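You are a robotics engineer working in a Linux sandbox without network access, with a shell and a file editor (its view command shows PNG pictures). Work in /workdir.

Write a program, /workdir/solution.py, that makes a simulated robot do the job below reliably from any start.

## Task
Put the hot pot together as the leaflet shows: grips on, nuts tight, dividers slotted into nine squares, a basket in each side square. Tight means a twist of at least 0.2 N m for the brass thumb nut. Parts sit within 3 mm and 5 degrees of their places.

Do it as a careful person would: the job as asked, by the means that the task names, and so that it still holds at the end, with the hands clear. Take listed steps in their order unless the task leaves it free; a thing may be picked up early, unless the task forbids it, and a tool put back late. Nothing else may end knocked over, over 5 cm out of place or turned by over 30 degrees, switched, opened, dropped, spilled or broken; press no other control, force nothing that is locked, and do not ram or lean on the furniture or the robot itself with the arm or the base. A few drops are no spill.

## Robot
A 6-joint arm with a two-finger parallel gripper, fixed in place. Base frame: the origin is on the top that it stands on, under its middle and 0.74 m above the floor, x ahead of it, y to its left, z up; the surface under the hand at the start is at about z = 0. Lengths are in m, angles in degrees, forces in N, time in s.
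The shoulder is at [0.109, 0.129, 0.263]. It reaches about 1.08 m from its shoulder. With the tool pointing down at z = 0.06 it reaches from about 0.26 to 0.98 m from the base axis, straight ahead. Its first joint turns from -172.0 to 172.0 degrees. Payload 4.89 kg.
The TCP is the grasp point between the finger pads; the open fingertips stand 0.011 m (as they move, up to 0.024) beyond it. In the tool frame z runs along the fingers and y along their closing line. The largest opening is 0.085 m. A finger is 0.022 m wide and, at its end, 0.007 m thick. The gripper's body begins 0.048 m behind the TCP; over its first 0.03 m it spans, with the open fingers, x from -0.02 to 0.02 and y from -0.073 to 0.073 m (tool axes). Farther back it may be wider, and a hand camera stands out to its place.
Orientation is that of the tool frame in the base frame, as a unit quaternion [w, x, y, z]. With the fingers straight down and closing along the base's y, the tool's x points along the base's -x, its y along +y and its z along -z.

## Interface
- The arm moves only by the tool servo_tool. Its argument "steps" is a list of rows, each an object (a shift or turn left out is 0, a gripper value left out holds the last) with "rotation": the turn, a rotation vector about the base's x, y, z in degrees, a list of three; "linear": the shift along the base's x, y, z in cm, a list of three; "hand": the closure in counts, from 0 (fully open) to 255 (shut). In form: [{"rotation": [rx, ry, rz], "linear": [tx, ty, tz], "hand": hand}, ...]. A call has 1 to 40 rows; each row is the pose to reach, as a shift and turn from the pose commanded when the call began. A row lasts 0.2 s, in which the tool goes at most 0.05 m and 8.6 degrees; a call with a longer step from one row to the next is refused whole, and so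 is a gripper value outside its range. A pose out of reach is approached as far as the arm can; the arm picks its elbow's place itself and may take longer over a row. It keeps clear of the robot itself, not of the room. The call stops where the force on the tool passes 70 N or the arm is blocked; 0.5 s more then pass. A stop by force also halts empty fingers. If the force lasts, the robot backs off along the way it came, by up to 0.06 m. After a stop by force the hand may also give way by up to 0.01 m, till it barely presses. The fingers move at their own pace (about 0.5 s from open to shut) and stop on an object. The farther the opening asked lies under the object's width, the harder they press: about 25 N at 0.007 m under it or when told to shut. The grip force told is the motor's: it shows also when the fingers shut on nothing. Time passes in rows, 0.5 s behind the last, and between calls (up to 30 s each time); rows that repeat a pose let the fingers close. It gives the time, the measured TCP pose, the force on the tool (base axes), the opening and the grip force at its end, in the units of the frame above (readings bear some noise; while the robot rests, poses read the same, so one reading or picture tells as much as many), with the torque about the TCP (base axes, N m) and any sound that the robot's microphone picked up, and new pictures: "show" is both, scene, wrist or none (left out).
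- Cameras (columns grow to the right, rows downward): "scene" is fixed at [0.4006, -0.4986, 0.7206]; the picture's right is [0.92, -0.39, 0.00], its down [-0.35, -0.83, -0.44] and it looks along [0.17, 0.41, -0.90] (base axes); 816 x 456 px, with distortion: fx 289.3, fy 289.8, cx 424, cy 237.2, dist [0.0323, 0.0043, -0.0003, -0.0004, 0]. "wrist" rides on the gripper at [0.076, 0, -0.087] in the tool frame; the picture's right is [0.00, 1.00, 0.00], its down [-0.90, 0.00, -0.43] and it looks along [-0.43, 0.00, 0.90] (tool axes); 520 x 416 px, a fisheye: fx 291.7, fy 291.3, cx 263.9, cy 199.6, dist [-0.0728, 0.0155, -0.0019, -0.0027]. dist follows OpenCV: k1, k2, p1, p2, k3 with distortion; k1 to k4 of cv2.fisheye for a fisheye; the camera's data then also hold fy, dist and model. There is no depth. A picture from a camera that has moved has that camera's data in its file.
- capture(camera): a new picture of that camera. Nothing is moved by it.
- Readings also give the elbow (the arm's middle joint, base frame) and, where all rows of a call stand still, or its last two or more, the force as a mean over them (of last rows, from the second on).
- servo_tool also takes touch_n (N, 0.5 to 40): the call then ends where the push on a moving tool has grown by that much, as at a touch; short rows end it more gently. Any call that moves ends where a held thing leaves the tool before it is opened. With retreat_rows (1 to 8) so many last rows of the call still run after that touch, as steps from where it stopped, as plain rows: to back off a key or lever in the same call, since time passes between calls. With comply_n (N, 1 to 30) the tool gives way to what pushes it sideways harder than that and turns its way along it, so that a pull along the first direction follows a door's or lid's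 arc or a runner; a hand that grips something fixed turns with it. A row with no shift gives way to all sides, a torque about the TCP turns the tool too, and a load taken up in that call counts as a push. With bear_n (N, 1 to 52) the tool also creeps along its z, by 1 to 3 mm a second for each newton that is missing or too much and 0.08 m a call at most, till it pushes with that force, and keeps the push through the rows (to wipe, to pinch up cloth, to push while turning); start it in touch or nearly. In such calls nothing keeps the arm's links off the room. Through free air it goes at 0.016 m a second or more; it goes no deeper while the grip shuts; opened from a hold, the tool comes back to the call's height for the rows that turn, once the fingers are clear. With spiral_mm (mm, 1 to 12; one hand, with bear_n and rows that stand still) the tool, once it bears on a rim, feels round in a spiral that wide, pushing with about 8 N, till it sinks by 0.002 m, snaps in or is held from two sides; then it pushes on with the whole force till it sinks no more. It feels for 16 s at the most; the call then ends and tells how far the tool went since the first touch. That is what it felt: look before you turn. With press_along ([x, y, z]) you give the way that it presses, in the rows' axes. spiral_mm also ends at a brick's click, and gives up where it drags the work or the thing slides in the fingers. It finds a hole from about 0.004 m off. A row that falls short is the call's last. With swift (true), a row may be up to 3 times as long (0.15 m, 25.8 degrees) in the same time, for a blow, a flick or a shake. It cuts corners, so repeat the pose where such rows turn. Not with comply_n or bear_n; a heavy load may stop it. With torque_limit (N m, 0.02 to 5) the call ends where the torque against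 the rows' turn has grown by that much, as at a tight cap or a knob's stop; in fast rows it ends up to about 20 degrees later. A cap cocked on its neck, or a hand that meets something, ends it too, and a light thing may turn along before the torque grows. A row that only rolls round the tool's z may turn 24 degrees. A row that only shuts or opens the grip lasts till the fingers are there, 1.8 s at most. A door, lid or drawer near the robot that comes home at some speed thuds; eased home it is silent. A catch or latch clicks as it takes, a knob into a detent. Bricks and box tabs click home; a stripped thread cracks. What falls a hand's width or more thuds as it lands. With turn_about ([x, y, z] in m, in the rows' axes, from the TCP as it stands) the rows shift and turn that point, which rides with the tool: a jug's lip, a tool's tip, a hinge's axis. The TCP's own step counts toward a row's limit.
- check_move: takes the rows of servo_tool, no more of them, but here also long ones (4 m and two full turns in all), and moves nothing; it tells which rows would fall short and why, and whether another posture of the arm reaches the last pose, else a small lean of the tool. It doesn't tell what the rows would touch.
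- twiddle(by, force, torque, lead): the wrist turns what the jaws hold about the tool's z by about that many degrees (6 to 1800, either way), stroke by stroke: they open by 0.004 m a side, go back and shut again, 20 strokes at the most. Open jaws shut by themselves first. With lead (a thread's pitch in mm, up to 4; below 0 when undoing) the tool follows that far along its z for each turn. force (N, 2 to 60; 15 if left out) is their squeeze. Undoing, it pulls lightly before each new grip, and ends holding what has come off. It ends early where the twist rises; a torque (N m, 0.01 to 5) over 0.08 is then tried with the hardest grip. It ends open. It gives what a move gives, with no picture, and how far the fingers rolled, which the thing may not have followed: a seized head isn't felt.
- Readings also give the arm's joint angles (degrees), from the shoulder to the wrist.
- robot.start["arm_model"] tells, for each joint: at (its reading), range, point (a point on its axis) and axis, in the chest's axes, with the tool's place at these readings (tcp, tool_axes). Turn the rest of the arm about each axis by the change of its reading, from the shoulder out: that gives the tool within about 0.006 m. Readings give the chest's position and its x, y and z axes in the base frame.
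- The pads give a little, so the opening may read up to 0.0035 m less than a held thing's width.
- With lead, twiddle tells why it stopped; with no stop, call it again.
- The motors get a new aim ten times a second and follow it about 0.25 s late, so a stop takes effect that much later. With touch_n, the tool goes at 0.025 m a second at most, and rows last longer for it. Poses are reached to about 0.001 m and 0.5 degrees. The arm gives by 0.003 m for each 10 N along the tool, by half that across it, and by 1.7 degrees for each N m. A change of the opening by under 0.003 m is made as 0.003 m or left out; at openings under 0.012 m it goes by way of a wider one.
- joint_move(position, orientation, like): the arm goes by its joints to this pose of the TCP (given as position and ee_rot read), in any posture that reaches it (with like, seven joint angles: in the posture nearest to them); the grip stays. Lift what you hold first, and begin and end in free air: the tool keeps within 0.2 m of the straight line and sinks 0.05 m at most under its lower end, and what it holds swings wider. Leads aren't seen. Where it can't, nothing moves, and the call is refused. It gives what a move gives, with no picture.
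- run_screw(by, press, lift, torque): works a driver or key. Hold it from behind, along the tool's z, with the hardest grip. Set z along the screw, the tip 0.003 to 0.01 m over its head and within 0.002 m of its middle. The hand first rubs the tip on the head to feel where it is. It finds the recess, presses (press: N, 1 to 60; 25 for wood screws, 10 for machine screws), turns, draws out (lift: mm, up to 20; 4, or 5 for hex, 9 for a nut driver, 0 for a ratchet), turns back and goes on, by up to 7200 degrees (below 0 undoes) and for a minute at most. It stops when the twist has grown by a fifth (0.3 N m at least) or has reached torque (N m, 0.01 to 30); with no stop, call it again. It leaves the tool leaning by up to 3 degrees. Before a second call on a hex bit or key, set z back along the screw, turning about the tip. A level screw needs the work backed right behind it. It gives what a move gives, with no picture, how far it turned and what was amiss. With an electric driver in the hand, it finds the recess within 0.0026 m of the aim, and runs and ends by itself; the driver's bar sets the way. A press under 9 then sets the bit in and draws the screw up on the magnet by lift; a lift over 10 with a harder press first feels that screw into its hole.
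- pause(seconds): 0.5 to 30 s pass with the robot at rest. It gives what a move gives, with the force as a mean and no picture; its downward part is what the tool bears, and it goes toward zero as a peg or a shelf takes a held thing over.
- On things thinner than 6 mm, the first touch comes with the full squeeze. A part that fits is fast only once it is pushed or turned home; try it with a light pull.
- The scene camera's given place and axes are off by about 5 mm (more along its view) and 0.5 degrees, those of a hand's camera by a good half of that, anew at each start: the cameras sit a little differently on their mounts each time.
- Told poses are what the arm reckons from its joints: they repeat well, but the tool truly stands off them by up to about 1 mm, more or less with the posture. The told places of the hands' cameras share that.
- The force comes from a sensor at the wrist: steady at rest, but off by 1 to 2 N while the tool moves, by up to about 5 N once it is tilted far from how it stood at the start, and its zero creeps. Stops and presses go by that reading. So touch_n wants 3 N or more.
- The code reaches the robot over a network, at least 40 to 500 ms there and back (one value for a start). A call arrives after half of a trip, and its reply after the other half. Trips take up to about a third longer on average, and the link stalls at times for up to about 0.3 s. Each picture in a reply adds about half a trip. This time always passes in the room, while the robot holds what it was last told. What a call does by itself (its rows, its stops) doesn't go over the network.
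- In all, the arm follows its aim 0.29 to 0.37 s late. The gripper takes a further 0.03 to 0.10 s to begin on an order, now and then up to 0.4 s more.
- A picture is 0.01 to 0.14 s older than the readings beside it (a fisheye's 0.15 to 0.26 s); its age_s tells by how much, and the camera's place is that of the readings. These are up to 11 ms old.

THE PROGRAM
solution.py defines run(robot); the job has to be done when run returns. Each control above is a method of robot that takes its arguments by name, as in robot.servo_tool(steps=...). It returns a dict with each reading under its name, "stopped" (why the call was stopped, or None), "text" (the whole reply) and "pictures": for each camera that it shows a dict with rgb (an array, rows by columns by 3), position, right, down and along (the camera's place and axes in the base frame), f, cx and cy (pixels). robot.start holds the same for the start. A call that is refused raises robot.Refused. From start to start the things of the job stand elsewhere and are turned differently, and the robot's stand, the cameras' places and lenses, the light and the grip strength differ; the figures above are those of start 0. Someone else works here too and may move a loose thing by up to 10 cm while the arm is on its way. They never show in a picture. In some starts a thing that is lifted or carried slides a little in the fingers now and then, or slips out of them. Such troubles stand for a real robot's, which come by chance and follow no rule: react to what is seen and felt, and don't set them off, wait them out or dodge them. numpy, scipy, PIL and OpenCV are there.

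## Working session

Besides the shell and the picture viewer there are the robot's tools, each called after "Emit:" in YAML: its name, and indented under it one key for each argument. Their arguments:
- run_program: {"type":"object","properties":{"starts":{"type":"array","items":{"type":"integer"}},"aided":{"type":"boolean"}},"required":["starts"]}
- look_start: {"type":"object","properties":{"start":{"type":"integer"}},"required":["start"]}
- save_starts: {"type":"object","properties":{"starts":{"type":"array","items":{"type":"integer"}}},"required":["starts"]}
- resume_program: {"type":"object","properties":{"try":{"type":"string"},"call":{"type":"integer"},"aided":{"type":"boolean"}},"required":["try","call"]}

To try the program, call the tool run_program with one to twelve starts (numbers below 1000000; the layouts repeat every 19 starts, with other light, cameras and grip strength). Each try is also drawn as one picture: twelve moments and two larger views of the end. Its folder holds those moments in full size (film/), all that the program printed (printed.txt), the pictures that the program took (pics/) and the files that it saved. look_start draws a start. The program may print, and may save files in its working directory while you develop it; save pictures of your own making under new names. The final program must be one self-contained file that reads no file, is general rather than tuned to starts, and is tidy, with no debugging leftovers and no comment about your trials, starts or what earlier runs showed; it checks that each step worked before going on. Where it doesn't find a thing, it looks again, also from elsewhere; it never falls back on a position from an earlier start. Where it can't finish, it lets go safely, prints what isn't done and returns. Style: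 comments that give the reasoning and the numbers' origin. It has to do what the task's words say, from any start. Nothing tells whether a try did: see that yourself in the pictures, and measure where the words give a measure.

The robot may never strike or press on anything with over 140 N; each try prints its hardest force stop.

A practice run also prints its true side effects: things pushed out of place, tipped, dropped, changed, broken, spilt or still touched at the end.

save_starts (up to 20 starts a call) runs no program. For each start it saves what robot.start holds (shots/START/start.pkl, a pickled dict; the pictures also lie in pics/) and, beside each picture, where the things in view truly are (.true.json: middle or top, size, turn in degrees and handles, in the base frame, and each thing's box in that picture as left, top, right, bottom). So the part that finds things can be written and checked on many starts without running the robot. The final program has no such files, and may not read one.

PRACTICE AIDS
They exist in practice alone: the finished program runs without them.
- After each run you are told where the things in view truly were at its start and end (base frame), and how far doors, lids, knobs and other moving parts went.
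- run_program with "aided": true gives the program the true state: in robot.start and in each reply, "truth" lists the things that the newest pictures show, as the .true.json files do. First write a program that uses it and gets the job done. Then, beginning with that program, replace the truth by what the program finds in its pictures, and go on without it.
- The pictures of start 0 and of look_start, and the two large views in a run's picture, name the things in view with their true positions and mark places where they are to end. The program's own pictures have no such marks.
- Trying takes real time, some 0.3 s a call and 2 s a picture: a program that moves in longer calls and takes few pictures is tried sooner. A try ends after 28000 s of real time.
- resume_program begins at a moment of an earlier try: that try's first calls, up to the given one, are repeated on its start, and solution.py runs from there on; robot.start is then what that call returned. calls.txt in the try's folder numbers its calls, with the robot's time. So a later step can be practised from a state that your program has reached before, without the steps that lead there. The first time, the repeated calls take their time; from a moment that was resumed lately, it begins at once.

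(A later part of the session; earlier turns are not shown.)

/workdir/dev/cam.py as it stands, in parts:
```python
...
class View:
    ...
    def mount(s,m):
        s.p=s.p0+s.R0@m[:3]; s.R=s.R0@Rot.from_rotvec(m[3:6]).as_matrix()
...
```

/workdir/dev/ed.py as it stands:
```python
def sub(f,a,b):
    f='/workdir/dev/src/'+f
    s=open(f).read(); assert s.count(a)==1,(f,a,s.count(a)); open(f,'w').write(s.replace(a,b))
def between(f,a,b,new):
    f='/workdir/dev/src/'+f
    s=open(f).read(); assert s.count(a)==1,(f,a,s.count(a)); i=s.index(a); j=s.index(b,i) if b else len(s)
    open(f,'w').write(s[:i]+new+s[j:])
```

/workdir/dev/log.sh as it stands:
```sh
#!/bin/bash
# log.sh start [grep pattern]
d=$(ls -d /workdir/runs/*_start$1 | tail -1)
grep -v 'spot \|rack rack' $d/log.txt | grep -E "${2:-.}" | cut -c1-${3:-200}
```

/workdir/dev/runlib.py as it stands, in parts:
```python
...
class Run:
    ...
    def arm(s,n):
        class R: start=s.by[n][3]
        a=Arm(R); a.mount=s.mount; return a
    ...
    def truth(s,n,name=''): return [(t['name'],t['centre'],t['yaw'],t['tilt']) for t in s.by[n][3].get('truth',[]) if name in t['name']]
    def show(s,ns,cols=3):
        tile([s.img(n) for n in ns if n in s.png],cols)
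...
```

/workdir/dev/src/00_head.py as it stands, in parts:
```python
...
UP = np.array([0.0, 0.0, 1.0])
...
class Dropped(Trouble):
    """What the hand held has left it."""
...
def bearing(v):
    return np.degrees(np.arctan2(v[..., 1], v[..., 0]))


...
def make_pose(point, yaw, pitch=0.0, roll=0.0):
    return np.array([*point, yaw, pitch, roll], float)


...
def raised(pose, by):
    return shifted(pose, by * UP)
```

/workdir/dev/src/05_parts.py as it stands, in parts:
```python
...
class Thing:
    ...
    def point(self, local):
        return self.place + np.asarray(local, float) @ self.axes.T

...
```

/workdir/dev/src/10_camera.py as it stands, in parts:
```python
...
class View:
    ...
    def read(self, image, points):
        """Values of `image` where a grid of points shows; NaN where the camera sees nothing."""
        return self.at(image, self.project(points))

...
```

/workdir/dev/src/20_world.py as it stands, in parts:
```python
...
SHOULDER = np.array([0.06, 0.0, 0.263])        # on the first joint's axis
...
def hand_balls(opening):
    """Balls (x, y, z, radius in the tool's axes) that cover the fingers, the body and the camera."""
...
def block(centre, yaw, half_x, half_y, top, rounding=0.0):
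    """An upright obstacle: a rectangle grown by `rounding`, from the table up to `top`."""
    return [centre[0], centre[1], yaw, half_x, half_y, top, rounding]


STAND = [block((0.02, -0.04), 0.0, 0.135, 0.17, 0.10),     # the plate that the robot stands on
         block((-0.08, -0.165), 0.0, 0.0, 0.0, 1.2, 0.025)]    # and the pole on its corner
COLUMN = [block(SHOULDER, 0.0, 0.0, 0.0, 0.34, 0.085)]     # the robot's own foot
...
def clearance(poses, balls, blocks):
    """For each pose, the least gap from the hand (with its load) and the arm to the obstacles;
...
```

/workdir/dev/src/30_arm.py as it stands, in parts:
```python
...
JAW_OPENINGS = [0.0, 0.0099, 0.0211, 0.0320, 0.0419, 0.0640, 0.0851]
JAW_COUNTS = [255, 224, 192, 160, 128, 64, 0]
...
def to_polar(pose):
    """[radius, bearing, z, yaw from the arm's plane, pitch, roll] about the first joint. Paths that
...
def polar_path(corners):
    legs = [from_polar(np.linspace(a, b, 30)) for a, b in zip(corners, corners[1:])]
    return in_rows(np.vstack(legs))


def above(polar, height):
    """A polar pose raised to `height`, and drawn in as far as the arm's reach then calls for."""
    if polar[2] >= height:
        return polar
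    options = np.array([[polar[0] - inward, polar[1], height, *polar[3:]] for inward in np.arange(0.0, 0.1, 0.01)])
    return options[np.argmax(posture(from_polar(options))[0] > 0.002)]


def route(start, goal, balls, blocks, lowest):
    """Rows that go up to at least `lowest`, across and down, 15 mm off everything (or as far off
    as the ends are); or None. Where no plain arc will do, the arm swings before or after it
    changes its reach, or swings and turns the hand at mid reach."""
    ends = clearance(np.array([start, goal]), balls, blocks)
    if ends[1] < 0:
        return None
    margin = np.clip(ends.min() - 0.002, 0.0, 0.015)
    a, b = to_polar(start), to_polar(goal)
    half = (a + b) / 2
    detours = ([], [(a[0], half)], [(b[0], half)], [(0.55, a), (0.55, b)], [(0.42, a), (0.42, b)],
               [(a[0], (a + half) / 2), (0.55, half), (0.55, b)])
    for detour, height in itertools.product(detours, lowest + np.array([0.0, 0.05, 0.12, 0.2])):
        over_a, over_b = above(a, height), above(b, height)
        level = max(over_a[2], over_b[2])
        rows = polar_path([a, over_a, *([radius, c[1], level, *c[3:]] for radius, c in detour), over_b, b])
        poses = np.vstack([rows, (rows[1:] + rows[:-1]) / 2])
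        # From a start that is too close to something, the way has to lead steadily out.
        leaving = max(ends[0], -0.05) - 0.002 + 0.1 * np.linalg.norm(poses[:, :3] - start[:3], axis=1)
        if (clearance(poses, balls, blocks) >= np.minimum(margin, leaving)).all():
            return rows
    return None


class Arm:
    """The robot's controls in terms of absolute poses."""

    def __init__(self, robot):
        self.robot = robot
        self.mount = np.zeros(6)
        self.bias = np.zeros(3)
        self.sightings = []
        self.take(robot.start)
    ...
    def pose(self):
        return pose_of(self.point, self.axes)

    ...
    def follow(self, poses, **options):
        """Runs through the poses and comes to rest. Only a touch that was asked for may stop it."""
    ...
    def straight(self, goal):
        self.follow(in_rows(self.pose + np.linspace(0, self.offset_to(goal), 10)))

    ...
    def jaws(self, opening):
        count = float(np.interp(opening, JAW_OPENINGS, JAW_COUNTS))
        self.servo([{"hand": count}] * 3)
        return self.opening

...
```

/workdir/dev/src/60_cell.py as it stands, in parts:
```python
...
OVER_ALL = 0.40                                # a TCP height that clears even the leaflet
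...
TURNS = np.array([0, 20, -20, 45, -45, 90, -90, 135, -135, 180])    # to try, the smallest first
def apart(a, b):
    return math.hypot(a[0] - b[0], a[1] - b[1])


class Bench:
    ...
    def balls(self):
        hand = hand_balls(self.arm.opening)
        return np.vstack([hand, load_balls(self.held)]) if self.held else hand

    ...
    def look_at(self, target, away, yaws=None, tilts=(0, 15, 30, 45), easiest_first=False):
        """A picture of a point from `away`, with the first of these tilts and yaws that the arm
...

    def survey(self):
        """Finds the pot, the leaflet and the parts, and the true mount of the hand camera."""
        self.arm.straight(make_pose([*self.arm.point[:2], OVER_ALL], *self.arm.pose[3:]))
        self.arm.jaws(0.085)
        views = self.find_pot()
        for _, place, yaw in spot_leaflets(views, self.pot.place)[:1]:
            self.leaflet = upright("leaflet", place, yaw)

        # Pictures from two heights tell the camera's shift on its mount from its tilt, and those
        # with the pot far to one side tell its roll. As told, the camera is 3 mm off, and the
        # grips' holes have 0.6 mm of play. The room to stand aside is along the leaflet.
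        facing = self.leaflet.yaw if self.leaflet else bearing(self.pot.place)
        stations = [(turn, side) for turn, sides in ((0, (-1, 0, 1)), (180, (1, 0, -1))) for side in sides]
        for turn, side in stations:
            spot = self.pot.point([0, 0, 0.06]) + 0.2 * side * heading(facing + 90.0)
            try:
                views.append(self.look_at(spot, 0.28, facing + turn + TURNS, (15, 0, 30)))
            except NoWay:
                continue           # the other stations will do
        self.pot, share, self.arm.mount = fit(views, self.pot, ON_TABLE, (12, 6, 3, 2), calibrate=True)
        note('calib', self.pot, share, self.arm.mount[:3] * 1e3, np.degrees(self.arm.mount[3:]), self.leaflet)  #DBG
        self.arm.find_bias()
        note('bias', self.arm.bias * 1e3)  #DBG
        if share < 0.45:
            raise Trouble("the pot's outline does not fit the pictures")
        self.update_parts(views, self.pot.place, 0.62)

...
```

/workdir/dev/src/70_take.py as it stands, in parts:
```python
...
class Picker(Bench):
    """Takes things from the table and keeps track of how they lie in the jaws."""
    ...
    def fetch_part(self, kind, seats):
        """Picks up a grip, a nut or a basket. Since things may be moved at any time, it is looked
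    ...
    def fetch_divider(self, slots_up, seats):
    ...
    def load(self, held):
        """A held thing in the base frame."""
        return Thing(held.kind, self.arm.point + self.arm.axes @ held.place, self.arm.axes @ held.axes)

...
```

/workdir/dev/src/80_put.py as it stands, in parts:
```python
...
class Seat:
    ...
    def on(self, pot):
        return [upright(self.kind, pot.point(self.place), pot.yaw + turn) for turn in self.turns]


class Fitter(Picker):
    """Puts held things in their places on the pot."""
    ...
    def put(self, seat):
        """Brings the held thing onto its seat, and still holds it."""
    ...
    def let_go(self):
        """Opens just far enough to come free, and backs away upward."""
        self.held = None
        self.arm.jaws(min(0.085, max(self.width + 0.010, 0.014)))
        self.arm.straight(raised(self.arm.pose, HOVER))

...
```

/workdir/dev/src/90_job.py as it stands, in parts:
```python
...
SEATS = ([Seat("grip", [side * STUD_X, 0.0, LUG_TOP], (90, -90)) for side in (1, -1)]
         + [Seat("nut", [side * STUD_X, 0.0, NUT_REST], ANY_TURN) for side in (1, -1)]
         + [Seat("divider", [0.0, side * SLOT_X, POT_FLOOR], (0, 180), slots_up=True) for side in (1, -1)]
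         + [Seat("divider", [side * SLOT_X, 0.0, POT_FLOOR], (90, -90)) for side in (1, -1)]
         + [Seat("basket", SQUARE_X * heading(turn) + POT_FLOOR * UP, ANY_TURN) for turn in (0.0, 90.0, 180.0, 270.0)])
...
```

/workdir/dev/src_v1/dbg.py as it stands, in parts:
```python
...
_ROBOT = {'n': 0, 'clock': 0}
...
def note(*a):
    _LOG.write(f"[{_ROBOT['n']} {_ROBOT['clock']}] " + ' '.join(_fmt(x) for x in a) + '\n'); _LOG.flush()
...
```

Emit:
run_program:
  starts: [13,14,18,38,40,41]
  aided: true

```text
start 13: the program ran to its end; ended at 510 s after 189 calls; force stops 1, the hardest at 70 N; side effects: pot grip is still touched; picture: runs/020_start13/film.png
truly, at the start (base frame, m): hot pot middle [0.309, -0.487, 0.042], turned -175.0 degrees; divider middle [0.261, -0.105, 0.039], turned 24.0 degrees; divider middle [0.277, -0.142, 0.039], turned 24.0 degrees; divider middle [0.294, -0.178, 0.039], turned 24.0 degrees; divider middle [0.31, -0.215, 0.039], turned 24.0 degrees; dipping basket middle [0.287, -0.782, 0.055], turned 91.0 degrees; dipping basket middle [0.149, -0.704, 0.055], turned -44.0 degrees; dipping basket middle [0.297, -0.683, 0.055], turned 116.0 degrees; dipping basket middle [0.388, -0.908, 0.055], turned -175.0 degrees; wooden grip middle [0.195, -0.841, 0.007], turned 37.0 degrees; wooden grip middle [0.492, -0.836, 0.007], turned -4.0 degrees; brass thumb nut middle [0.484, -0.716, 0.007], turned 93.0 degrees; brass thumb nut middle [0.39, -0.679, 0.007], turned 154.0 degrees
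truly, at the end (base frame, m): hot pot middle [0.307, -0.465, 0.042], turned 179.0 degrees; divider middle [0.261, -0.105, 0.039], turned 24.0 degrees; divider middle [0.277, -0.142, 0.039], turned 24.0 degrees; divider middle [0.294, -0.178, 0.039], turned 24.0 degrees; divider middle [0.31, -0.215, 0.039], turned 24.0 degrees; dipping basket middle [0.287, -0.782, 0.055], turned 91.0 degrees; dipping basket middle [0.149, -0.704, 0.055], turned -44.0 degrees; dipping basket middle [0.297, -0.683, 0.055], turned 116.0 degrees; dipping basket middle [0.388, -0.908, 0.055], turned -175.0 degrees; wooden grip middle [0.454, -0.466, 0.065], turned 0.0 degrees; wooden grip middle [0.455, -0.465, 0.102], turned 1.0 degrees; brass thumb nut middle [0.484, -0.716, 0.007], turned 93.0 degrees; brass thumb nut middle [0.39, -0.679, 0.007], turned 154.0 degrees; leaflet middle [0.612, -0.395, 0.133], turned -87.0 degrees; divider rack middle [0.285, -0.16, 0.014], turned -66.0 degrees
grip: it does not sit
grip: the grip does not go into its place
grip: the grip does not go into its place

start 14: the program ran to its end; ended at 1392 s after 410 calls; force stops 0; side effects: none; picture: runs/020_start14/film.png
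truly, at the start (base frame, m): hot pot middle [0.606, 0.189, 0.042], turned -136.0 degrees; divider middle [0.805, 0.515, 0.039], turned -21.0 degrees; divider middle [0.791, 0.477, 0.039], turned -21.0 degrees; divider middle [0.777, 0.44, 0.039], turned -21.0 degrees; divider middle [0.762, 0.402, 0.039], turned -21.0 degrees; dipping basket middle [0.467, 0.33, 0.055], turned -132.0 degrees; dipping basket middle [0.551, -0.178, 0.055], turned 119.0 degrees; dipping basket middle [0.558, -0.074, 0.055], turned 42.0 degrees; dipping basket middle [0.311, -0.12, 0.055], turned 56.0 degrees; wooden grip middle [0.267, -0.236, 0.007], turned -122.0 degrees; wooden grip middle [0.406, 0.012, 0.007], turned -141.0 degrees; brass thumb nut middle [0.258, 0.155, 0.007], turned 161.0 degrees; brass thumb nut middle [0.488, 0.023, 0.007], turned 99.0 degrees; leaflet middle [0.812, 0.052, 0.133], turned -136.0 degrees
truly, at the end (base frame, m): hot pot middle [0.605, 0.19, 0.042], turned -136.0 degrees; divider middle [0.58, 0.216, 0.033], turned -136.0 degrees; divider middle [0.63, 0.164, 0.033], turned -136.0 degrees; divider middle [0.63, 0.215, 0.033], turned -46.0 degrees; divider middle [0.579, 0.165, 0.033], turned -46.0 degrees; dipping basket middle [0.552, 0.139, 0.059], turned -148.0 degrees; dipping basket middle [0.554, 0.244, 0.059], turned 163.0 degrees; dipping basket middle [0.655, 0.138, 0.059], turned 70.0 degrees; dipping basket middle [0.657, 0.241, 0.059], turned 100.0 degrees; wooden grip middle [0.499, 0.09, 0.065], turned 44.0 degrees; wooden grip middle [0.711, 0.292, 0.065], turned -136.0 degrees; brass thumb nut middle [0.71, 0.291, 0.079], turned 135.0 degrees; brass thumb nut middle [0.499, 0.09, 0.079], turned 103.0 degrees; leaflet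 middle [0.812, 0.052, 0.133], turned -136.0 degrees; divider rack middle [0.784, 0.458, 0.014], turned -111.0 degrees

start 18: the program ran to its end; ended at 1146 s after 384 calls; force stops 0; side effects: none; picture: runs/020_start18/film.png
truly, at the start (base frame, m): 
truly, at the end (base frame, m): hot pot middle [0.343, -0.47, 0.042], turned -91.0 degrees; divider middle [0.307, -0.469, 0.033], turned -90.0 degrees; divider middle [0.379, -0.47, 0.033], turned -90.0 degrees; divider middle [0.343, -0.433, 0.033], turned -1.0 degrees; divider middle [0.342, -0.505, 0.033], turned -1.0 degrees; dipping basket middle [0.343, -0.542, 0.059], turned -15.0 degrees; dipping basket middle [0.344, -0.395, 0.059], turned 102.0 degrees; dipping basket middle [0.418, -0.47, 0.059], turned 64.0 degrees; dipping basket middle [0.27, -0.468, 0.059], turned -3.0 degrees; wooden grip middle [0.344, -0.323, 0.065], turned -90.0 degrees; wooden grip middle [0.341, -0.616, 0.065], turned -90.0 degrees; brass thumb nut middle [0.341, -0.616, 0.079], turned -23.0 degrees; brass thumb nut middle [0.344, -0.324, 0.079], turned 93.0 degrees; leaflet middle [0.589, -0.496, 0.133], turned -94.0 degrees; divider rack middle [0.306, -0.168, 0.014], turned -111.0 degrees

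start 38: the program ran to its end; ended at 278 s after 112 calls; force stops 0; side effects: none; picture: runs/020_start38/film.png
truly, at the start (base frame, m): hot pot middle [0.58, -0.306, 0.042], turned -180.0 degrees; divider middle [0.918, -0.213, 0.039], turned -102.0 degrees; divider middle [0.879, -0.204, 0.039], turned -102.0 degrees; divider middle [0.839, -0.196, 0.039], turned -102.0 degrees; divider middle [0.8, -0.187, 0.039], turned -102.0 degrees; dipping basket middle [0.574, -0.111, 0.055], turned 140.0 degrees; dipping basket middle [0.094, -0.444, 0.055], turned -120.0 degrees; dipping basket middle [0.324, -0.289, 0.055], turned -45.0 degrees; dipping basket middle [0.225, -0.304, 0.055], turned 6.0 degrees; wooden grip middle [0.235, -0.521, 0.007], turned 116.0 degrees; wooden grip middle [0.415, -0.047, 0.007], turned 61.0 degrees; brass thumb nut middle [0.366, -0.424, 0.007], turned -165.0 degrees; brass thumb nut middle [0.283, -0.404, 0.007], turned -81.0 degrees; leaflet middle [0.567, -0.599, 0.133], turned -175.0 degrees
truly, at the end (base frame, m): hot pot middle [0.58, -0.306, 0.042], turned -180.0 degrees; divider middle [0.918, -0.213, 0.039], turned -102.0 degrees; divider middle [0.879, -0.204, 0.039], turned -102.0 degrees; divider middle [0.839, -0.196, 0.039], turned -102.0 degrees; divider middle [0.8, -0.187, 0.039], turned -102.0 degrees; dipping basket middle [0.574, -0.111, 0.055], turned 140.0 degrees; dipping basket middle [0.094, -0.444, 0.055], turned -120.0 degrees; dipping basket middle [0.324, -0.289, 0.055], turned -45.0 degrees; dipping basket middle [0.225, -0.304, 0.055], turned 6.0 degrees; wooden grip middle [0.434, -0.307, 0.065], turned -180.0 degrees; wooden grip middle [0.726, -0.305, 0.065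], turned 0.0 degrees; brass thumb nut middle [0.366, -0.424, 0.007], turned -165.0 degrees; brass thumb nut middle [0.572, -0.385, 0.011], turned -73.0 degrees; leaflet middle [0.567, -0.599, 0.133], turned -175.0 degrees; divider rack middle [0.859, -0.2, 0.014], turned 168.0 degrees
nut: dropped

start 40: the program ran to its end; ended at 568 s after 160 calls; force stops 0; side effects: none; picture: runs/020_start40/film.png
truly, at the start (base frame, m): hot pot middle [0.506, -0.242, 0.042], turned 139.0 degrees; divider middle [0.414, 0.172, 0.039], turned 9.0 degrees; divider middle [0.42, 0.133, 0.039], turned 9.0 degrees; divider middle [0.426, 0.093, 0.039], turned 9.0 degrees; divider middle [0.433, 0.054, 0.039], turned 9.0 degrees; dipping basket middle [0.929, -0.562, 0.055], turned 63.0 degrees; dipping basket middle [0.742, -0.217, 0.055], turned 68.0 degrees; dipping basket middle [1.034, -0.293, 0.055], turned 139.0 degrees; dipping basket middle [0.709, -0.469, 0.055], turned -64.0 degrees; wooden grip middle [0.924, -0.305, 0.007], turned -98.0 degrees; wooden grip middle [0.71, -0.337, 0.007], turned 121.0 degrees; brass thumb nut middle [0.799, -0.408, 0.007], turned -180.0 degrees; brass thumb nut middle [0.819, -0.478, 0.007], turned 134.0 degrees; divider rack middle [0.423, 0.113, 0.014], turned -81.0 degrees
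truly, at the end (base frame, m): hot pot middle [0.504, -0.24, 0.042], turned 139.0 degrees; divider middle [0.414, 0.172, 0.039], turned 9.0 degrees; divider middle [0.42, 0.133, 0.039], turned 9.0 degrees; divider middle [0.426, 0.093, 0.039], turned 9.0 degrees; divider middle [0.433, 0.054, 0.039], turned 9.0 degrees; dipping basket middle [0.929, -0.562, 0.055], turned 63.0 degrees; dipping basket middle [0.742, -0.217, 0.055], turned 68.0 degrees; dipping basket middle [1.034, -0.293, 0.055], turned 139.0 degrees; dipping basket middle [0.709, -0.469, 0.055], turned -64.0 degrees; wooden grip middle [0.615, -0.336, 0.065], turned -41.0 degrees; wooden grip middle [0.394, -0.145, 0.065], turned 139.0 degrees; brass thumb nut middle [0.394, -0.144, 0.079], turned 178.0 degrees; brass thumb nut middle [0.738, -0.421, 0.007], turned 104.0 degrees; leaflet middle [0.871, -0.036, 0.133], turned -45.0 degrees
nut: dropped

start 41: the program crashed; ended at 1 s after 1 calls; force stops 0; side effects: none; picture: runs/020_start41/film.png
truly, at the start (base frame, m): hot pot middle [0.303, -0.49, 0.042], turned -93.0 degrees; divider middle [0.279, -0.131, 0.039], turned -3.0 degrees; divider middle [0.277, -0.171, 0.039], turned -3.0 degrees; divider middle [0.275, -0.211, 0.039], turned -3.0 degrees; divider middle [0.273, -0.251, 0.039], turned -3.0 degrees; dipping basket middle [0.47, -0.878, 0.055], turned -160.0 degrees; dipping basket middle [0.059, -0.72, 0.055], turned 114.0 degrees; dipping basket middle [0.402, -0.712, 0.055], turned 48.0 degrees; dipping basket middle [0.224, -0.769, 0.055], turned 94.0 degrees; wooden grip middle [0.119, -0.596, 0.007], turned 59.0 degrees; wooden grip middle [0.338, -0.981, 0.007], turned -143.0 degrees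; brass thumb nut middle [0.178, -0.88, 0.007], turned 33.0 degrees; brass thumb nut middle [0.358, -0.872, 0.007], turned 176.0 degrees
truly, at the end (base frame, m): hot pot middle [0.303, -0.49, 0.042], turned -93.0 degrees; divider middle [0.279, -0.131, 0.039], turned -3.0 degrees; divider middle [0.277, -0.171, 0.039], turned -3.0 degrees; divider middle [0.275, -0.211, 0.039], turned -3.0 degrees; divider middle [0.273, -0.251, 0.039], turned -3.0 degrees; dipping basket middle [0.47, -0.878, 0.055], turned -160.0 degrees; dipping basket middle [0.059, -0.72, 0.055], turned 114.0 degrees; dipping basket middle [0.402, -0.712, 0.055], turned 48.0 degrees; dipping basket middle [0.224, -0.769, 0.055], turned 94.0 degrees; wooden grip middle [0.119, -0.596, 0.007], turned 59.0 degrees; wooden grip middle [0.338, -0.981, 0.007], turned -143.0 degrees; brass thumb nut middle [0.178, -0.88, 0.007], turned 33.0 degrees; brass thumb nut middle [0.358, -0.872, 0.007], turned 176.0 degrees
Traceback (most recent call last):
  File "solution.py", line 1469, in run
    try: _run(spy)
         ~~~~^^^^^
  File "solution.py", line 1418, in run
    job.survey()
    ~~~~~~~~~~^^
  File "solution.py", line 907, in survey
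    self.arm.straight(make_pose([*self.arm.point[:2], OVER_ALL], *self.arm.pose[3:]))
    ~~~~~~~~~~~~~~~~~^^^^^^^^^^^^^^^^^^^^^^^^^^^^^^^^^^^^^^^^^^^^^^^^^^^^^^^^^^^^^^^^
  File "solution.py", line 473, in straight
    self.follow(in_rows(self.pose + np.linspace(0, self.offset_to(goal), 10)))
    ~~~~~~~~~~~^^^^^^^^^^^^^^^^^^^^^^^^^^^^^^^^^^^^^^^^^^^^^^^^^^^^^^^^^^^^^^^
  File "solution.py", line 464, in follow
    raise Trouble(f"a move ended early: {stop or 'out of reach'}")
<run_path>.Trouble: a move ended early: out of reach
```

```bash
cd /workdir; dev/log.sh 13 . 230 | head -60; python3 - <<'E'
exec(open('/workdir/dev/runlib.py').read())
r=Run('020_start41'); print(r.calls[0][2]); print(r.calls[0][3]['text'][:900])
E
```

```text
[12 30.5] pot 0.7688 0.7494
[25 60.9] calib pot[309.4,-487.8,-0.0 yaw 5.48 tilt 0.0,-0.0] 0.9466 [-1.0809 -0.1267  0.3168] [-0.4442 -0.2182 -0.1157] leaflet[515.0,-395.0,0.0 yaw 3.00 tilt 0.0,0.0]
[25 60.9] bias [0.5576 0.1325 0.    ]
[25 60.9] == grip
[30 78.1] pot pot[309.4,-487.7,-0.2 yaw 5.48 tilt 0.0,-0.0] 0.9474 [-0.0479  0.0552 -0.2342]
[35 90.6] hover grip[195.2,-840.4,-0.0 yaw -233.51 tilt -0.0,0.0] 0.8906 [-0.2163  1.3566 -0.0179]
[41 103.3] grasp grip[195.2,-840.4,-0.0 yaw -233.51 tilt 0.0,0.0] 180 0 0.0281 [  0.2   -0.84   0.03 -53.75   0.15  -0.21]
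[42 104.5] load grip 0 [0.3625 0.3634 0.0049] 0.00027 0.883
[45 112.1] pot stands 0.6075 [ 0.4924  0.2188 -0.0063]
[45 112.1] load grip 0 [-0.314   0.1116  0.2595] 0.013 0.9574
[45 112.1] load grip 0.005 [-0.3147  0.1042  0.269 ] -0.001248 0.9574
[50 121.4]   STOP servo_tool stopped in row 9: touch (0.4556 -0.4746 0.1125) (-0.5 -1.1 0.4) 0.0281
[50 121.4] lowered 25.9 (-0.5 -1.1 0.4)
[51 122.7]   STOP servo_tool stopped in row 3: touch (0.4556 -0.4745 0.1125) (0.1 -1.3 0.8) 0.0281
[51 122.7] lowered 25.9 (0.1 -1.3 0.8)
[52 124.0] load grip 0 [-0.2682 -0.0928  0.1309] 0.1214 0.9255
[52 124.0] load grip 0.005 [-0.2673 -0.0946  0.1318] 0.1222 0.9255
[53 130.8]   STOP servo_tool stopped in row 5: it sank and bears again, or is held from two sides (0.4543 -0.4713 0.0866) (-0.6 -1 0.8) 0.0281
[53 130.8] spiral [-1.    2.68 -0.  ] (the tool went since the first touch: [-0.0012, 0.0032, -0.026])
[55 134.0]   STOP servo_tool stopped in row 4: touch (0.4546 -0.4719 0.0866) (-0.4 -0.9 0.9) 0.0281
[55 134.0] lowered -0.004915 (-0.4 -0.9 0.9)
[58 138.8] sits grip 0.8926 [-0.47  2.04 -0.09]
[58 138.8] TROUBLE it does not sit
[64 152.3] pot pot[309.3,-487.3,-0.2 yaw 5.66 tilt 0.0,-0.0] 0.7671 [-0.0804  0.4102 -0.1924]
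[71 172.4] hover grip[492.3,-836.5,-0.0 yaw 85.79 tilt 0.0,0.0] 0.9609 [ 0.8631  1.2632 -0.0469]
[77 185.1] grasp grip[492.3,-836.5,-0.0 yaw 85.79 tilt 0.0,0.0] 0 -15 0.0281 [  0.49  -0.83   0.03  85.46 -15.19   0.36]
[78 186.3] load grip 0 [0.4096 0.4518 0.1109] -0.003157 0.9792
[81 193.4] pot stands 0.3727 [5.22 0.36 0.09]
[85 208.5] pot pot[309.4,-487.7,-0.1 yaw 5.70 tilt 0.0,-0.0] 0.6754 [ 0.1496 -0.417  -0.1449]
[89 223.4] load grip 0 [ 0.2193  0.4623 -0.3934] -0.1044 0.957
[89 223.4] load grip 0.005 [ 0.1864  0.4699 -0.3588] -0.1326 0.9462
[94 233.8]   STOP servo_tool stopped in row 15: touch (0.4554 -0.4689 0.1019) (-0.7 0.3 1.7) 0.0281
[94 233.8] lowered 14.29 (-0.7 0.3 1.7)
[95 235.2]   STOP servo_tool stopped in row 4: touch (0.4554 -0.4689 0.1019) (-0.8 0.3 1.3) 0.0281
[95 235.2] lowered 14.29 (-0.8 0.3 1.3)
[96 236.5] load grip 0 [-0.173   0.1959  0.6359] -0.8084 1
[96 236.5] load grip 0.005 [-0.1815  0.1996  0.6448] -0.8197 1
[97 254.1] spiral [ 1.29  0.77 13.69] (the tool went since the first touch: [0.0007, 0.0012, -0.0002])
[99 257.2]   STOP servo_tool stopped in row 4: touch (0.4563 -0.468 0.1013) (-4.3 0.8 1.3) 0.0281
[99 257.2] lowered 13.69 (-4.3 0.8 1.3)
[100 258.4] load grip 0 [ 0.297   0.1525 -0.8182] -0.1595 0.9457
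[100 258.4] load grip 0.005 [ 0.2713  0.1501 -0.7918] -0.1888 0.9457
[105 275.1] pot pot[310.5,-483.3,-0.1 yaw 3.85 tilt 0.0,-0.0] 0.6878 [ 1.02  4.44 -0.07]
[109 290.1] load grip 0 [ 0.3833  0.0308 -0.4591] 0.02023 0.8817
[109 290.1] load grip 0.005 [ 0.3728  0.0322 -0.4446] 0.007887 0.8817
[114 300.6]   STOP servo_tool stopped in row 16: touch (0.4564 -0.4696 0.1017) (-1.2 0.3 1.9) 0.0281
[114 300.6] lowered 14.09 (-1.2 0.3 1.9)
[115 302.0]   STOP servo_tool stopped in row 3: touch (0.4564 -0.4695 0.1015) (-1.1 0.1 1.5) 0.0281
[115 302.0] lowered 13.89 (-1.1 0.1 1.5)
[116 303.2] load grip 0 [-0.0493  0.129   0.1446] -0.7787 1
[116 303.2] load grip 0.005 [-0.0589  0.1308  0.1554] -0.7765 1
[117 320.0]   STOP servo_tool stopped in row 5: the force on the tool passed its limit at 70 N (the readings are from after the stop) (0.4528 -0.4683 0.1004) (-0.1 3.2 0.9) 0.0281
[117 320.0] spiral [-3.58  0.34 12.79] (the tool went since the first touch: [-0.0038, 0.0011, -0.001])
[119 323.2]   STOP servo_tool stopped in row 5: touch (0.4527 -0.4685 0.1) (-0.3 0.4 1.9) 0.0281
[119 323.2] lowered 12.39 (-0.3 0.4 1.9)
[120 324.5] load grip 0 [ 0.41  0.39 -2.76] -1.687 0.967
[120 324.5] load grip 0.005 [ 0.41  0.39 -2.75] -1.697 0.967
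[120 324.5] SLID
[123 330.0] pot pot[306.8,-479.9,-0.0 yaw 2.95 tilt 0.0,0.0] 0.6824 [-3.7   3.43 -0.03]
[125 333.9] load grip 0 [ 0.3802  0.4268 -0.7329] 0.4596 0.7872
{'steps': [{'linear': [0.0, 0.0, 1.25851851851852], 'rotation': [1.2125840471398708e-17, 1.2722193281467502e-17, -3.478149888222146e-15]}, {'linear': [0.0, 0.0, 3.775555555555557], 'rotation': [1.2125840471398708e-17, 1.2722193281467502e-17, -3.478149888222146e-15]}, {'linear': [0.0, 0.0, 6.921851851851854], 'rotation': [1.2125840471398708e-17, 1.2722193281467502e-17, -3.478149888222146e-15]}, {'linear': [0.0, 0.0, 10.06814814814815], 'rotation': [1.2125840471398708e-17, 1.2722193281467502e-17, -3.478149888222146e-15]}, {'linear': [0.0, 0.0, 13.214444444444448], 'rotation': [1.2125840471398708e-17, 1.2722193281467502e-17, -3.478149888222146e-15]}, {'linear': [0.0, 0.0, 15.731481481481483], 'rotation': [1.2125840471398708e-17, 1.2722193281467502e-17, -3.478149888222146e-15]}, {'linear': [0.0, 0.0, 16.990000000000002], 'rotation': [1.2125840471398708e-17, 1.2722193281467502e-17, -3.478149888222146e-15]}, {'linear': [0.0, 0.0, 16.990000000000002], 'rotation': [1.2125840471398708e-17, 1.2722193281467502e-17, -3.478149888222146e-15]}]}
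clock: 1.1
position: [-0.2093, -0.7474, 0.2519]
ee_rot: [-0.001, 0.0, 1.0, -0.001]
ft_force: [-0.1, 0.0, -0.7]
ft_torque: [-0.04, -0.01, -0.01]
opening: 0.0851
grip_force: 0.0
joint angles: [-119.5, 44.4, 0.0, 56.3, 100.9, 90.0, -119.5]
elbow: [-0.0799, -0.2622, 0.5671]
out of reach, approached as far as the arm can: row 2 (row 2: the arm would meet the robot's body; short by 0.016 m and 0.0 degrees)
joints allow a turn about the tool's z of: [290.0, -50.0]
chest position: [0.0001, 0.0001, 0.2629]
chest axes: [[1.0, 0.0, 0.0], [0.0, 1.0, 0.0], [0.0, 0.0, 1.0]]
```

```bash
cd /workdir; python3 - <<'E'
exec(open('/workdir/dev/runlib.py').read())
r=Run('020_start13')
for n in r.png:
    if 25<=n<=100:
        print(n, r.by[n][3]['position'], np.round(r.arm(n).pose[3:],1), [t for t in r.truth(n) if 'pot' in t[0] or ('grip' in t[0] and t[1][2]>0.02)])
print(r.by[45][3]['truth'][0])
r.show([42,45,52,58,64,81],3)
E
```

```text
25 [0.3163, -0.6901, 0.2437] [-177.3    0.1    0.3] [('hot pot', [0.309, -0.487, 0.042], -175.0, 0)]
27 [0.3014, -0.4884, 0.2233] [-177.3   -0.     0.2] [('hot pot', [0.309, -0.487, 0.042], -175.0, 0)]
30 [0.3186, -0.4875, 0.223] [ 2.6 -0.1  0.1] [('hot pot', [0.309, -0.487, 0.042], -175.0, 0)]
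32 [0.2369, -0.8093, 0.2271] [ 36.  -14.8   0. ] [('hot pot', [0.309, -0.487, 0.042], -175.0, 0)]
35 [0.196, -0.8417, 0.098] [-54.1   0.2  -0.2] [('hot pot', [0.309, -0.487, 0.042], -175.0, 0)]
42 [0.1957, -0.8402, 0.0286] [-53.7   0.2  -0.2] [('hot pot', [0.309, -0.487, 0.042], -175.0, 0)]
45 [0.4552, -0.474, 0.1242] [-84.2   0.   -0.2] [('hot pot', [0.309, -0.487, 0.042], -175.0, 0), ('wooden grip', [0.455, -0.475, 0.102], 6.0, 0)]
52 [0.4556, -0.4745, 0.1125] [-84.7   0.   -0.2] [('hot pot', [0.309, -0.487, 0.042], -175.0, 0), ('wooden grip', [0.455, -0.475, 0.091], 5.0, 0)]
58 [0.4545, -0.4716, 0.1564] [-84.6   0.4  -0.1] [('hot pot', [0.309, -0.487, 0.042], -174.0, 0), ('wooden grip', [0.454, -0.473, 0.065], 5.0, 0)]
59 [0.4545, -0.4716, 0.1564] [-84.6   0.4  -0.1] [('hot pot', [0.309, -0.487, 0.042], -174.0, 0), ('wooden grip', [0.454, -0.473, 0.065], 5.0, 0)]
61 [0.3108, -0.4961, 0.2241] [-84.6  -0.1   0.1] [('hot pot', [0.309, -0.487, 0.042], -174.0, 0), ('wooden grip', [0.454, -0.473, 0.065], 5.0, 0)]
64 [0.3061, -0.4797, 0.2244] [115.4  -0.2   0.1] [('hot pot', [0.309, -0.487, 0.042], -174.0, 0), ('wooden grip', [0.454, -0.473, 0.065], 5.0, 0)]
68 [0.4977, -0.7846, 0.2269] [ 83.7 -15.2  -0.1] [('hot pot', [0.309, -0.487, 0.042], -174.0, 0), ('wooden grip', [0.454, -0.473, 0.065], 5.0, 0)]
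71 [0.4923, -0.8334, 0.0995] [ 83.5 -14.7   0.3] [('hot pot', [0.309, -0.487, 0.042], -174.0, 0), ('wooden grip', [0.454, -0.473, 0.065], 5.0, 0)]
78 [0.4934, -0.832, 0.0296] [ 85.5 -15.2   0.4] [('hot pot', [0.309, -0.487, 0.042], -174.0, 0), ('wooden grip', [0.454, -0.473, 0.065], 5.0, 0)]
81 [0.454, -0.4678, 0.1257] [ 95.7 -15.   -0.1] [('hot pot', [0.309, -0.487, 0.042], -174.0, 0), ('wooden grip', [0.454, -0.473, 0.065], 5.0, 0), ('wooden grip', [0.454, -0.472, 0.103], 6.0, 0)]
85 [0.3065, -0.4785, 0.2239] [115.6  -0.    0.2] [('hot pot', [0.309, -0.487, 0.042], -174.0, 0), ('wooden grip', [0.454, -0.473, 0.065], 5.0, 0), ('wooden grip', [0.306, -0.477, 0.201], 26.0, 15)]
89 [0.4547, -0.4685, 0.1254] [ 95.5 -15.2   0.3] [('hot pot', [0.309, -0.487, 0.042], -174.0, 0), ('wooden grip', [0.454, -0.473, 0.065], 5.0, 0), ('wooden grip', [0.455, -0.473, 0.103], 6.0, 0)]
96 [0.4553, -0.4688, 0.1019] [ 95.5 -15.2   0.3] [('hot pot', [0.309, -0.487, 0.042], -174.0, 0), ('wooden grip', [0.454, -0.473, 0.065], 5.0, 0), ('wooden grip', [0.455, -0.473, 0.079], 6.0, 0)]
100 [0.4564, -0.4678, 0.1013] [ 95.4 -15.5   0.1] [('hot pot', [0.31, -0.483, 0.042], -176.0, 0), ('wooden grip', [0.456, -0.473, 0.065], 4.0, 0), ('wooden grip', [0.456, -0.472, 0.079], 5.0, 0)]
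{'name': 'hot pot', 'centre': [0.309, -0.487, 0.042], 'size': [0.32, 0.227, 0.084], 'yaw': -175.0, 'tilt': 0, 'foot_top_z': [0.0, 0.084]}
```

View /workdir/v/a.png

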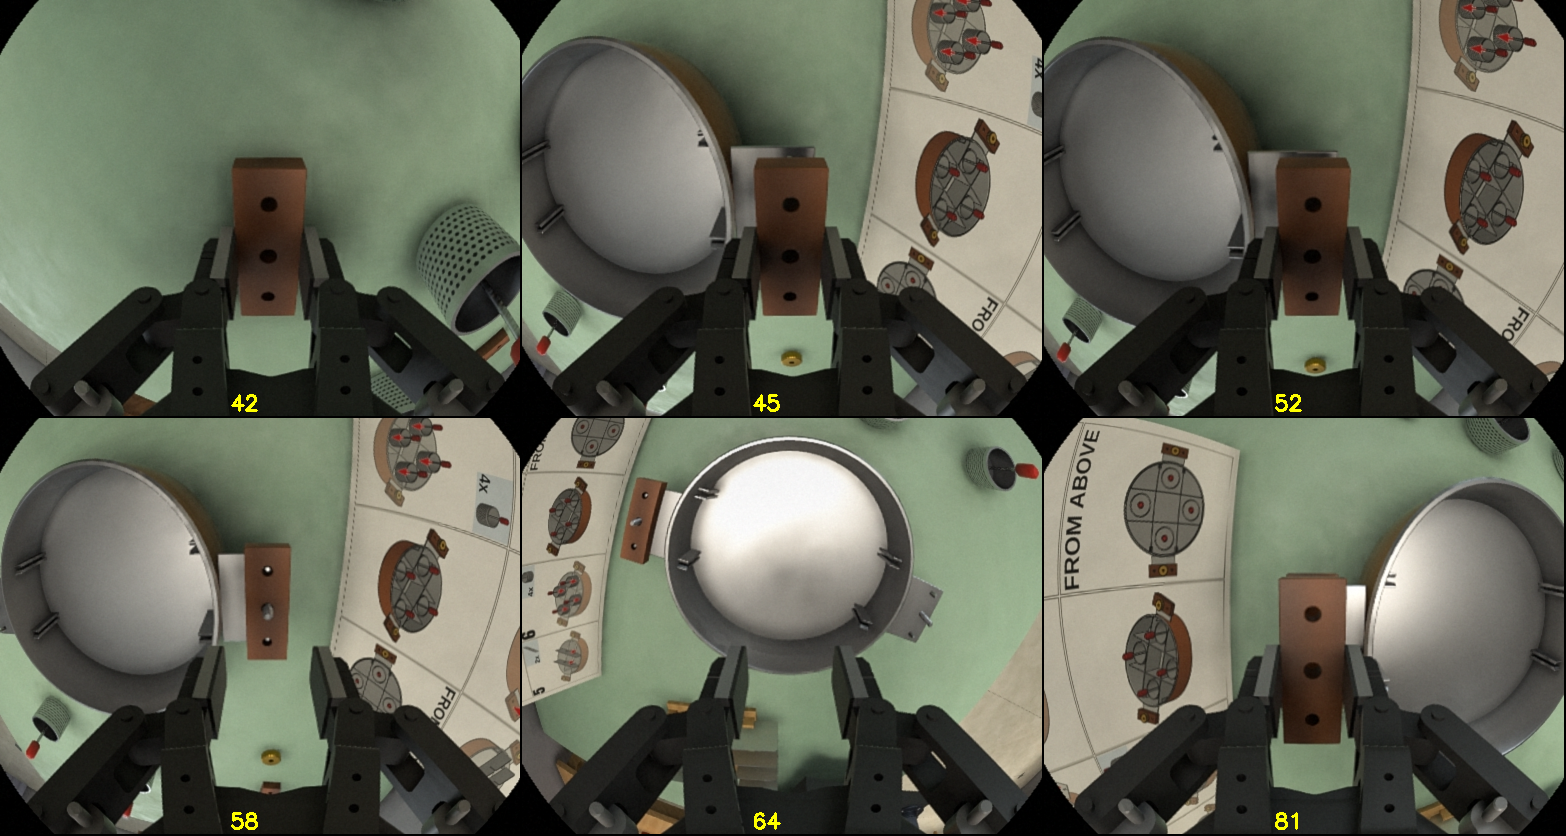

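```bash
cd /workdir; for s in 38 40; do grep -B4 "left the tool" runs/020_start$s/log.txt | cut -c1-200; done; python3 - <<'E'
exec(open('/workdir/dev/runlib.py').read())
for s in (38,40):
    r=Run(f'020_start{s}'); n=max(r.png); print([t for t in r.by[n][3]['truth'] if 'nut' in t['name']])
# the start that met the pole
for z in (0.23,0.25,0.3,0.4):
    print(z, clearance(make_pose([-0.2093,-0.7474,z],0.0)[None],hand_balls(0.085),[]))
import glob
P=[]
for f in glob.glob('/workdir/runs/*/calls.pkl'):
    try: c=pickle.load(open(f,'rb'))
    except Exception: continue
for f in sorted(glob.glob('/workdir/shots/*/start.pkl')):
    st=pickle.load(open(f,'rb')); p=np.array(st['position']); print(f.split('/')[-2],p.round(2),round(float(bearing(p-SHOULDER))),end='; ')
E
```

```text
[89 218.4] rack rack[881.2,-211.0,0.0 yaw 0.00 tilt 0.0,0.0]
[92 224.3] hover nut[284.0,-405.7,0.0 yaw -135.00 tilt 0.0,-0.0] 0.85 [0.7454 1.3218 0.0188]
[98 237.6] grasp nut[284.0,-405.7,0.0 yaw 0.00 tilt 0.0,0.0] 225 0 0.0256 [   0.28   -0.41    0.03 -134.97    0.36    0.03]
[99 238.9] load nut 0 [ 0.3327  0.2065 -0.003 ] -0.0003859 0.64
[101 244.3]   STOP servo_tool stopped in row 11: the held thing left the tool (0.6395 -0.3578 0.161) (0.2 0.2 -0.3) 0
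[137 505.0] rack rack[415.4,148.6,0.0 yaw 0.00 tilt 0.0,0.0]
[140 511.7] hover nut[818.4,-478.5,-0.0 yaw -148.18 tilt 0.0,0.0] 0.75 [ 0.9999 -1.0558 -0.004 ]
[146 525.8] grasp nut[818.4,-478.5,-0.0 yaw 0.00 tilt 0.0,0.0] 225 0 0.026 [   0.82   -0.48    0.03 -135.08   -0.06   -0.15]
[147 527.2] load nut 0 [ 0.613   0.4016 -0.002 ] -1.073e-05 0.9778
[149 532.0]   STOP servo_tool stopped in row 7: the held thing left the tool (0.6827 -0.383 0.1605) (0.3 -0.2 0.1) 0
[{'name': 'brass thumb nut', 'centre': [0.366, -0.424, 0.007], 'size': [0.026, 0.026, 0.014], 'yaw': -165.0, 'tilt': 0, 'foot_top_z': [0.0, 0.014]}, {'name': 'brass thumb nut', 'centre': [0.572, -0.385, 0.011], 'size': [0.026, 0.026, 0.014], 'yaw': -73.0, 'tilt': 0, 'foot_top_z': [0.004, 0.018]}]
[{'name': 'brass thumb nut', 'centre': [0.394, -0.144, 0.079], 'size': [0.026, 0.026, 0.014], 'yaw': 178.0, 'tilt': 0, 'foot_top_z': [0.072, 0.086]}, {'name': 'brass thumb nut', 'centre': [0.738, -0.421, 0.007], 'size': [0.026, 0.026, 0.014], 'yaw': 104.0, 'tilt': 0, 'foot_top_z': [0.0, 0.014]}]
0.23 [0.0108]
0.25 [0.0076]
0.3 [0.0023]
0.4 [0.0081]
0 [ 0.5  -0.02  0.35] -3; 1 [ 0.42 -0.26  0.26] -36; 10 [ 0.31 -0.31  0.35] -51; 11 [ 0.25 -0.5   0.35] -69; 12 [-0.11 -0.77  0.32] -102; 13 [-0.05 -0.56  0.28] -101; 14 [0.47 0.09 0.26] 12; 15 [-0.15 -0.76  0.25] -105; 16 [-0.02  0.59  0.36] 98; 17 [-0.08 -0.77  0.34] -100; 18 [ 0.03 -0.47  0.36] -94; 2 [ 0.48 -0.03  0.35] -4; 3 [ 0.28 -0.55  0.3 ] -69; 4 [ 0.14 -0.58  0.31] -82; 5 [ 0.36 -0.37  0.33] -51; 6 [-0.18 -0.75  0.29] -108; 7 [-0.02  0.57  0.28] 98; 8 [ 0.48 -0.37  0.33] -42; 9 [ 0.31 -0.55  0.3 ] -65; 
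```

```bash
cd /workdir; python3 - <<'E'
exec(open('dev/ed.py').read())
sub('20_world.py',"block((-0.08, -0.165), 0.0, 0.0, 0.0, 1.2, 0.025)]","block((-0.08, -0.165), 0.0, 0.0, 0.0, 1.2, 0.035)]")
between('30_arm.py','def route(start','class Arm:','''def is_free(rows, start, balls, blocks, margin):
    """Whether these rows keep `margin` off everything. From a start that is closer than that to
    something, they have to lead steadily out."""
    poses = np.vstack([start, rows, (rows[1:] + rows[:-1]) / 2])
    gaps = clearance(poses, balls, blocks)
    leaving = max(gaps[0], -0.05) - 0.002 + 0.1 * np.linalg.norm(poses[:, :3] - start[:3], axis=1)
    return (gaps >= np.minimum(margin, leaving))[1:].all()


def route(start, goal, balls, blocks, lowest):
    """Rows that go up to at least `lowest`, across and down, 15 mm off everything (or as far off
    as the ends are); or None. Where no plain arc will do, the arm swings before or after it
    changes its reach, or swings and turns the hand at mid reach."""
    ends = clearance(np.array([start, goal]), balls, blocks)
    if ends[1] < 0:
        return None
    margin = np.clip(ends.min() - 0.002, 0.0, 0.015)
    a, b = to_polar(start), to_polar(goal)
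    half = (a + b) / 2
    detours = ([], [(a[0], half)], [(b[0], half)], [(0.55, a), (0.55, b)], [(0.42, a), (0.42, b)],
               [(a[0], (a + half) / 2), (0.55, half), (0.55, b)], [(b[0] - 0.1, b)])
    for detour, height in itertools.product(detours, lowest + np.array([0.0, 0.05, 0.12, 0.2])):
        over_a, over_b = above(a, height), above(b, height)
        level = max(over_a[2], over_b[2])
        rows = polar_path([a, over_a, *([radius, c[1], level, *c[3:]] for radius, c in detour), over_b, b])
        if is_free(rows, start, balls, blocks, margin):
            return rows
    return None


''')
sub('60_cell.py','''        self.arm.straight(make_pose([*self.arm.point[:2], OVER_ALL], *self.arm.pose[3:]))
        self.arm.jaws(0.085)
''','''        self.rise()
        self.arm.jaws(0.085)
''')
sub('60_cell.py','''    def survey(self):''','''    def rise(self):
        """Goes up from the start pose. Far round to its right, the arm also has to swing forward
        to get its elbow past the pole."""
        start = to_polar(self.arm.pose)
        for swing in range(0, 45, 5):
            rows = polar_path([start, above(start + [0, swing, 0, 0, 0, 0], OVER_ALL)])
            if is_free(rows, self.arm.pose, self.balls(), [], 0.015):
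                self.arm.follow(rows)
                return

    def survey(self):''')
E
cat >> dev/src/dbg.py <<'E'

# practice only: let go of the load part way, to try the recovery
_INJ = {'left': None, 'plan': None, 'count': 0}
_close_on, _let_go = Picker.close_on, Fitter.let_go
def _close(s, grasp):
    _close_on(s, grasp)
    if _INJ['plan'] and grasp.thing.place[2] < 0.05:
        _INJ['left'] = _INJ['plan'](grasp.thing.kind)
        if _INJ['left'] is not None: note('ARMED', grasp.thing.kind, _INJ['left'])
Picker.close_on = _close
_servo = Arm.servo
def _servo_inj(s, rows, **o):
    if _INJ['left'] is not None and ('touch_n' in o or 'hand' in rows[0]): _INJ['left'] = None
    if _INJ['left'] is not None and 'linear' in rows[0]:
        p = np.array([[0, 0, 0]] + [r['linear'] for r in rows]) / 100
        d = np.cumsum(np.linalg.norm(np.diff(p, axis=0), axis=1))
        if d[-1] > _INJ['left']:
            k = min(int(np.argmax(d > _INJ['left'])) + 1, len(rows) - 1); _INJ['left'] = None
            rows = [dict(r) for r in rows[:k + 2]]
            for r in rows[k:]: r['hand'] = float(np.interp(min(0.085, s.opening + 0.025), JAW_OPENINGS, JAW_COUNTS))
            _servo(s, rows, **o); _servo(s, [{'hand': 255.0}] * 3)
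            note('INJECTED', s.point)
            raise Dropped("it slipped out of the fingers")
        _INJ['left'] -= d[-1]
    return _servo(s, rows, **o)
Arm.servo = _servo_inj
E
sed -n '/^ANY_TURN/,/^class Job/p' dev/src/90_job.py | head -n -1 > dev/src/t4.py
cat >> dev/src/t4.py <<'E'
def run(robot):
    j = Fitter(robot); j.survey()
    rng = np.random.default_rng(int(abs(j.arm.mount[0]) * 1e9))
    k = rng.integers(0, 5)
    def go(seat, drop):
        _INJ['plan'] = (lambda kind: 9.0) if drop else None
        try:
            if seat.kind == 'divider':
                def plan(kind): return rng.uniform(0.06, 0.13 + apart(j.arm.point, j.pot.place))
                _INJ['plan'] = plan if drop else None
                j.fetch_divider(seat.slots_up, seat.on(j.pot))
            else:
                def plan(kind): return rng.uniform(0.06, 0.12 + apart(j.arm.point, j.pot.point(seat.place)))
                _INJ['plan'] = plan if drop else None
                j.fetch_part(seat.kind, seat.on(j.pot))
            j.put(seat); j.let_go(); j.filled.append(seat)
        except Dropped:
            j.held = None; spot = j.arm.point * [1, 1, 0]
            j.arm.straight(raised(j.arm.pose, 0.06)); j.arm.jaws(0.085); ns = []
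            y0 = j.arm.pose[3]
            for turn in (0, 90, 180, 270):
                try: j.look_at(spot + 0.03 * UP, 0.32, y0 + turn + TURNS[:5], (25, 10, 0)); ns.append(_ROBOT['n'])
                except NoWay: pass
            note('DROP', seat.kind, *ns)
            return False
        except Trouble as t:
            note('TROUBLE', t)
            if j.held: raise
            return False
        return True
    try:
        for i, seat in enumerate(SEATS[4:8]):
            if not go(seat, i >= k): break
        for seat in SEATS[8:11] + SEATS[:1] + SEATS[2:3]:
            go(seat, True)
    except Trouble as t: note('END', t)
E
dev/build.sh t4.py
```

```text
1502 solution.py
```

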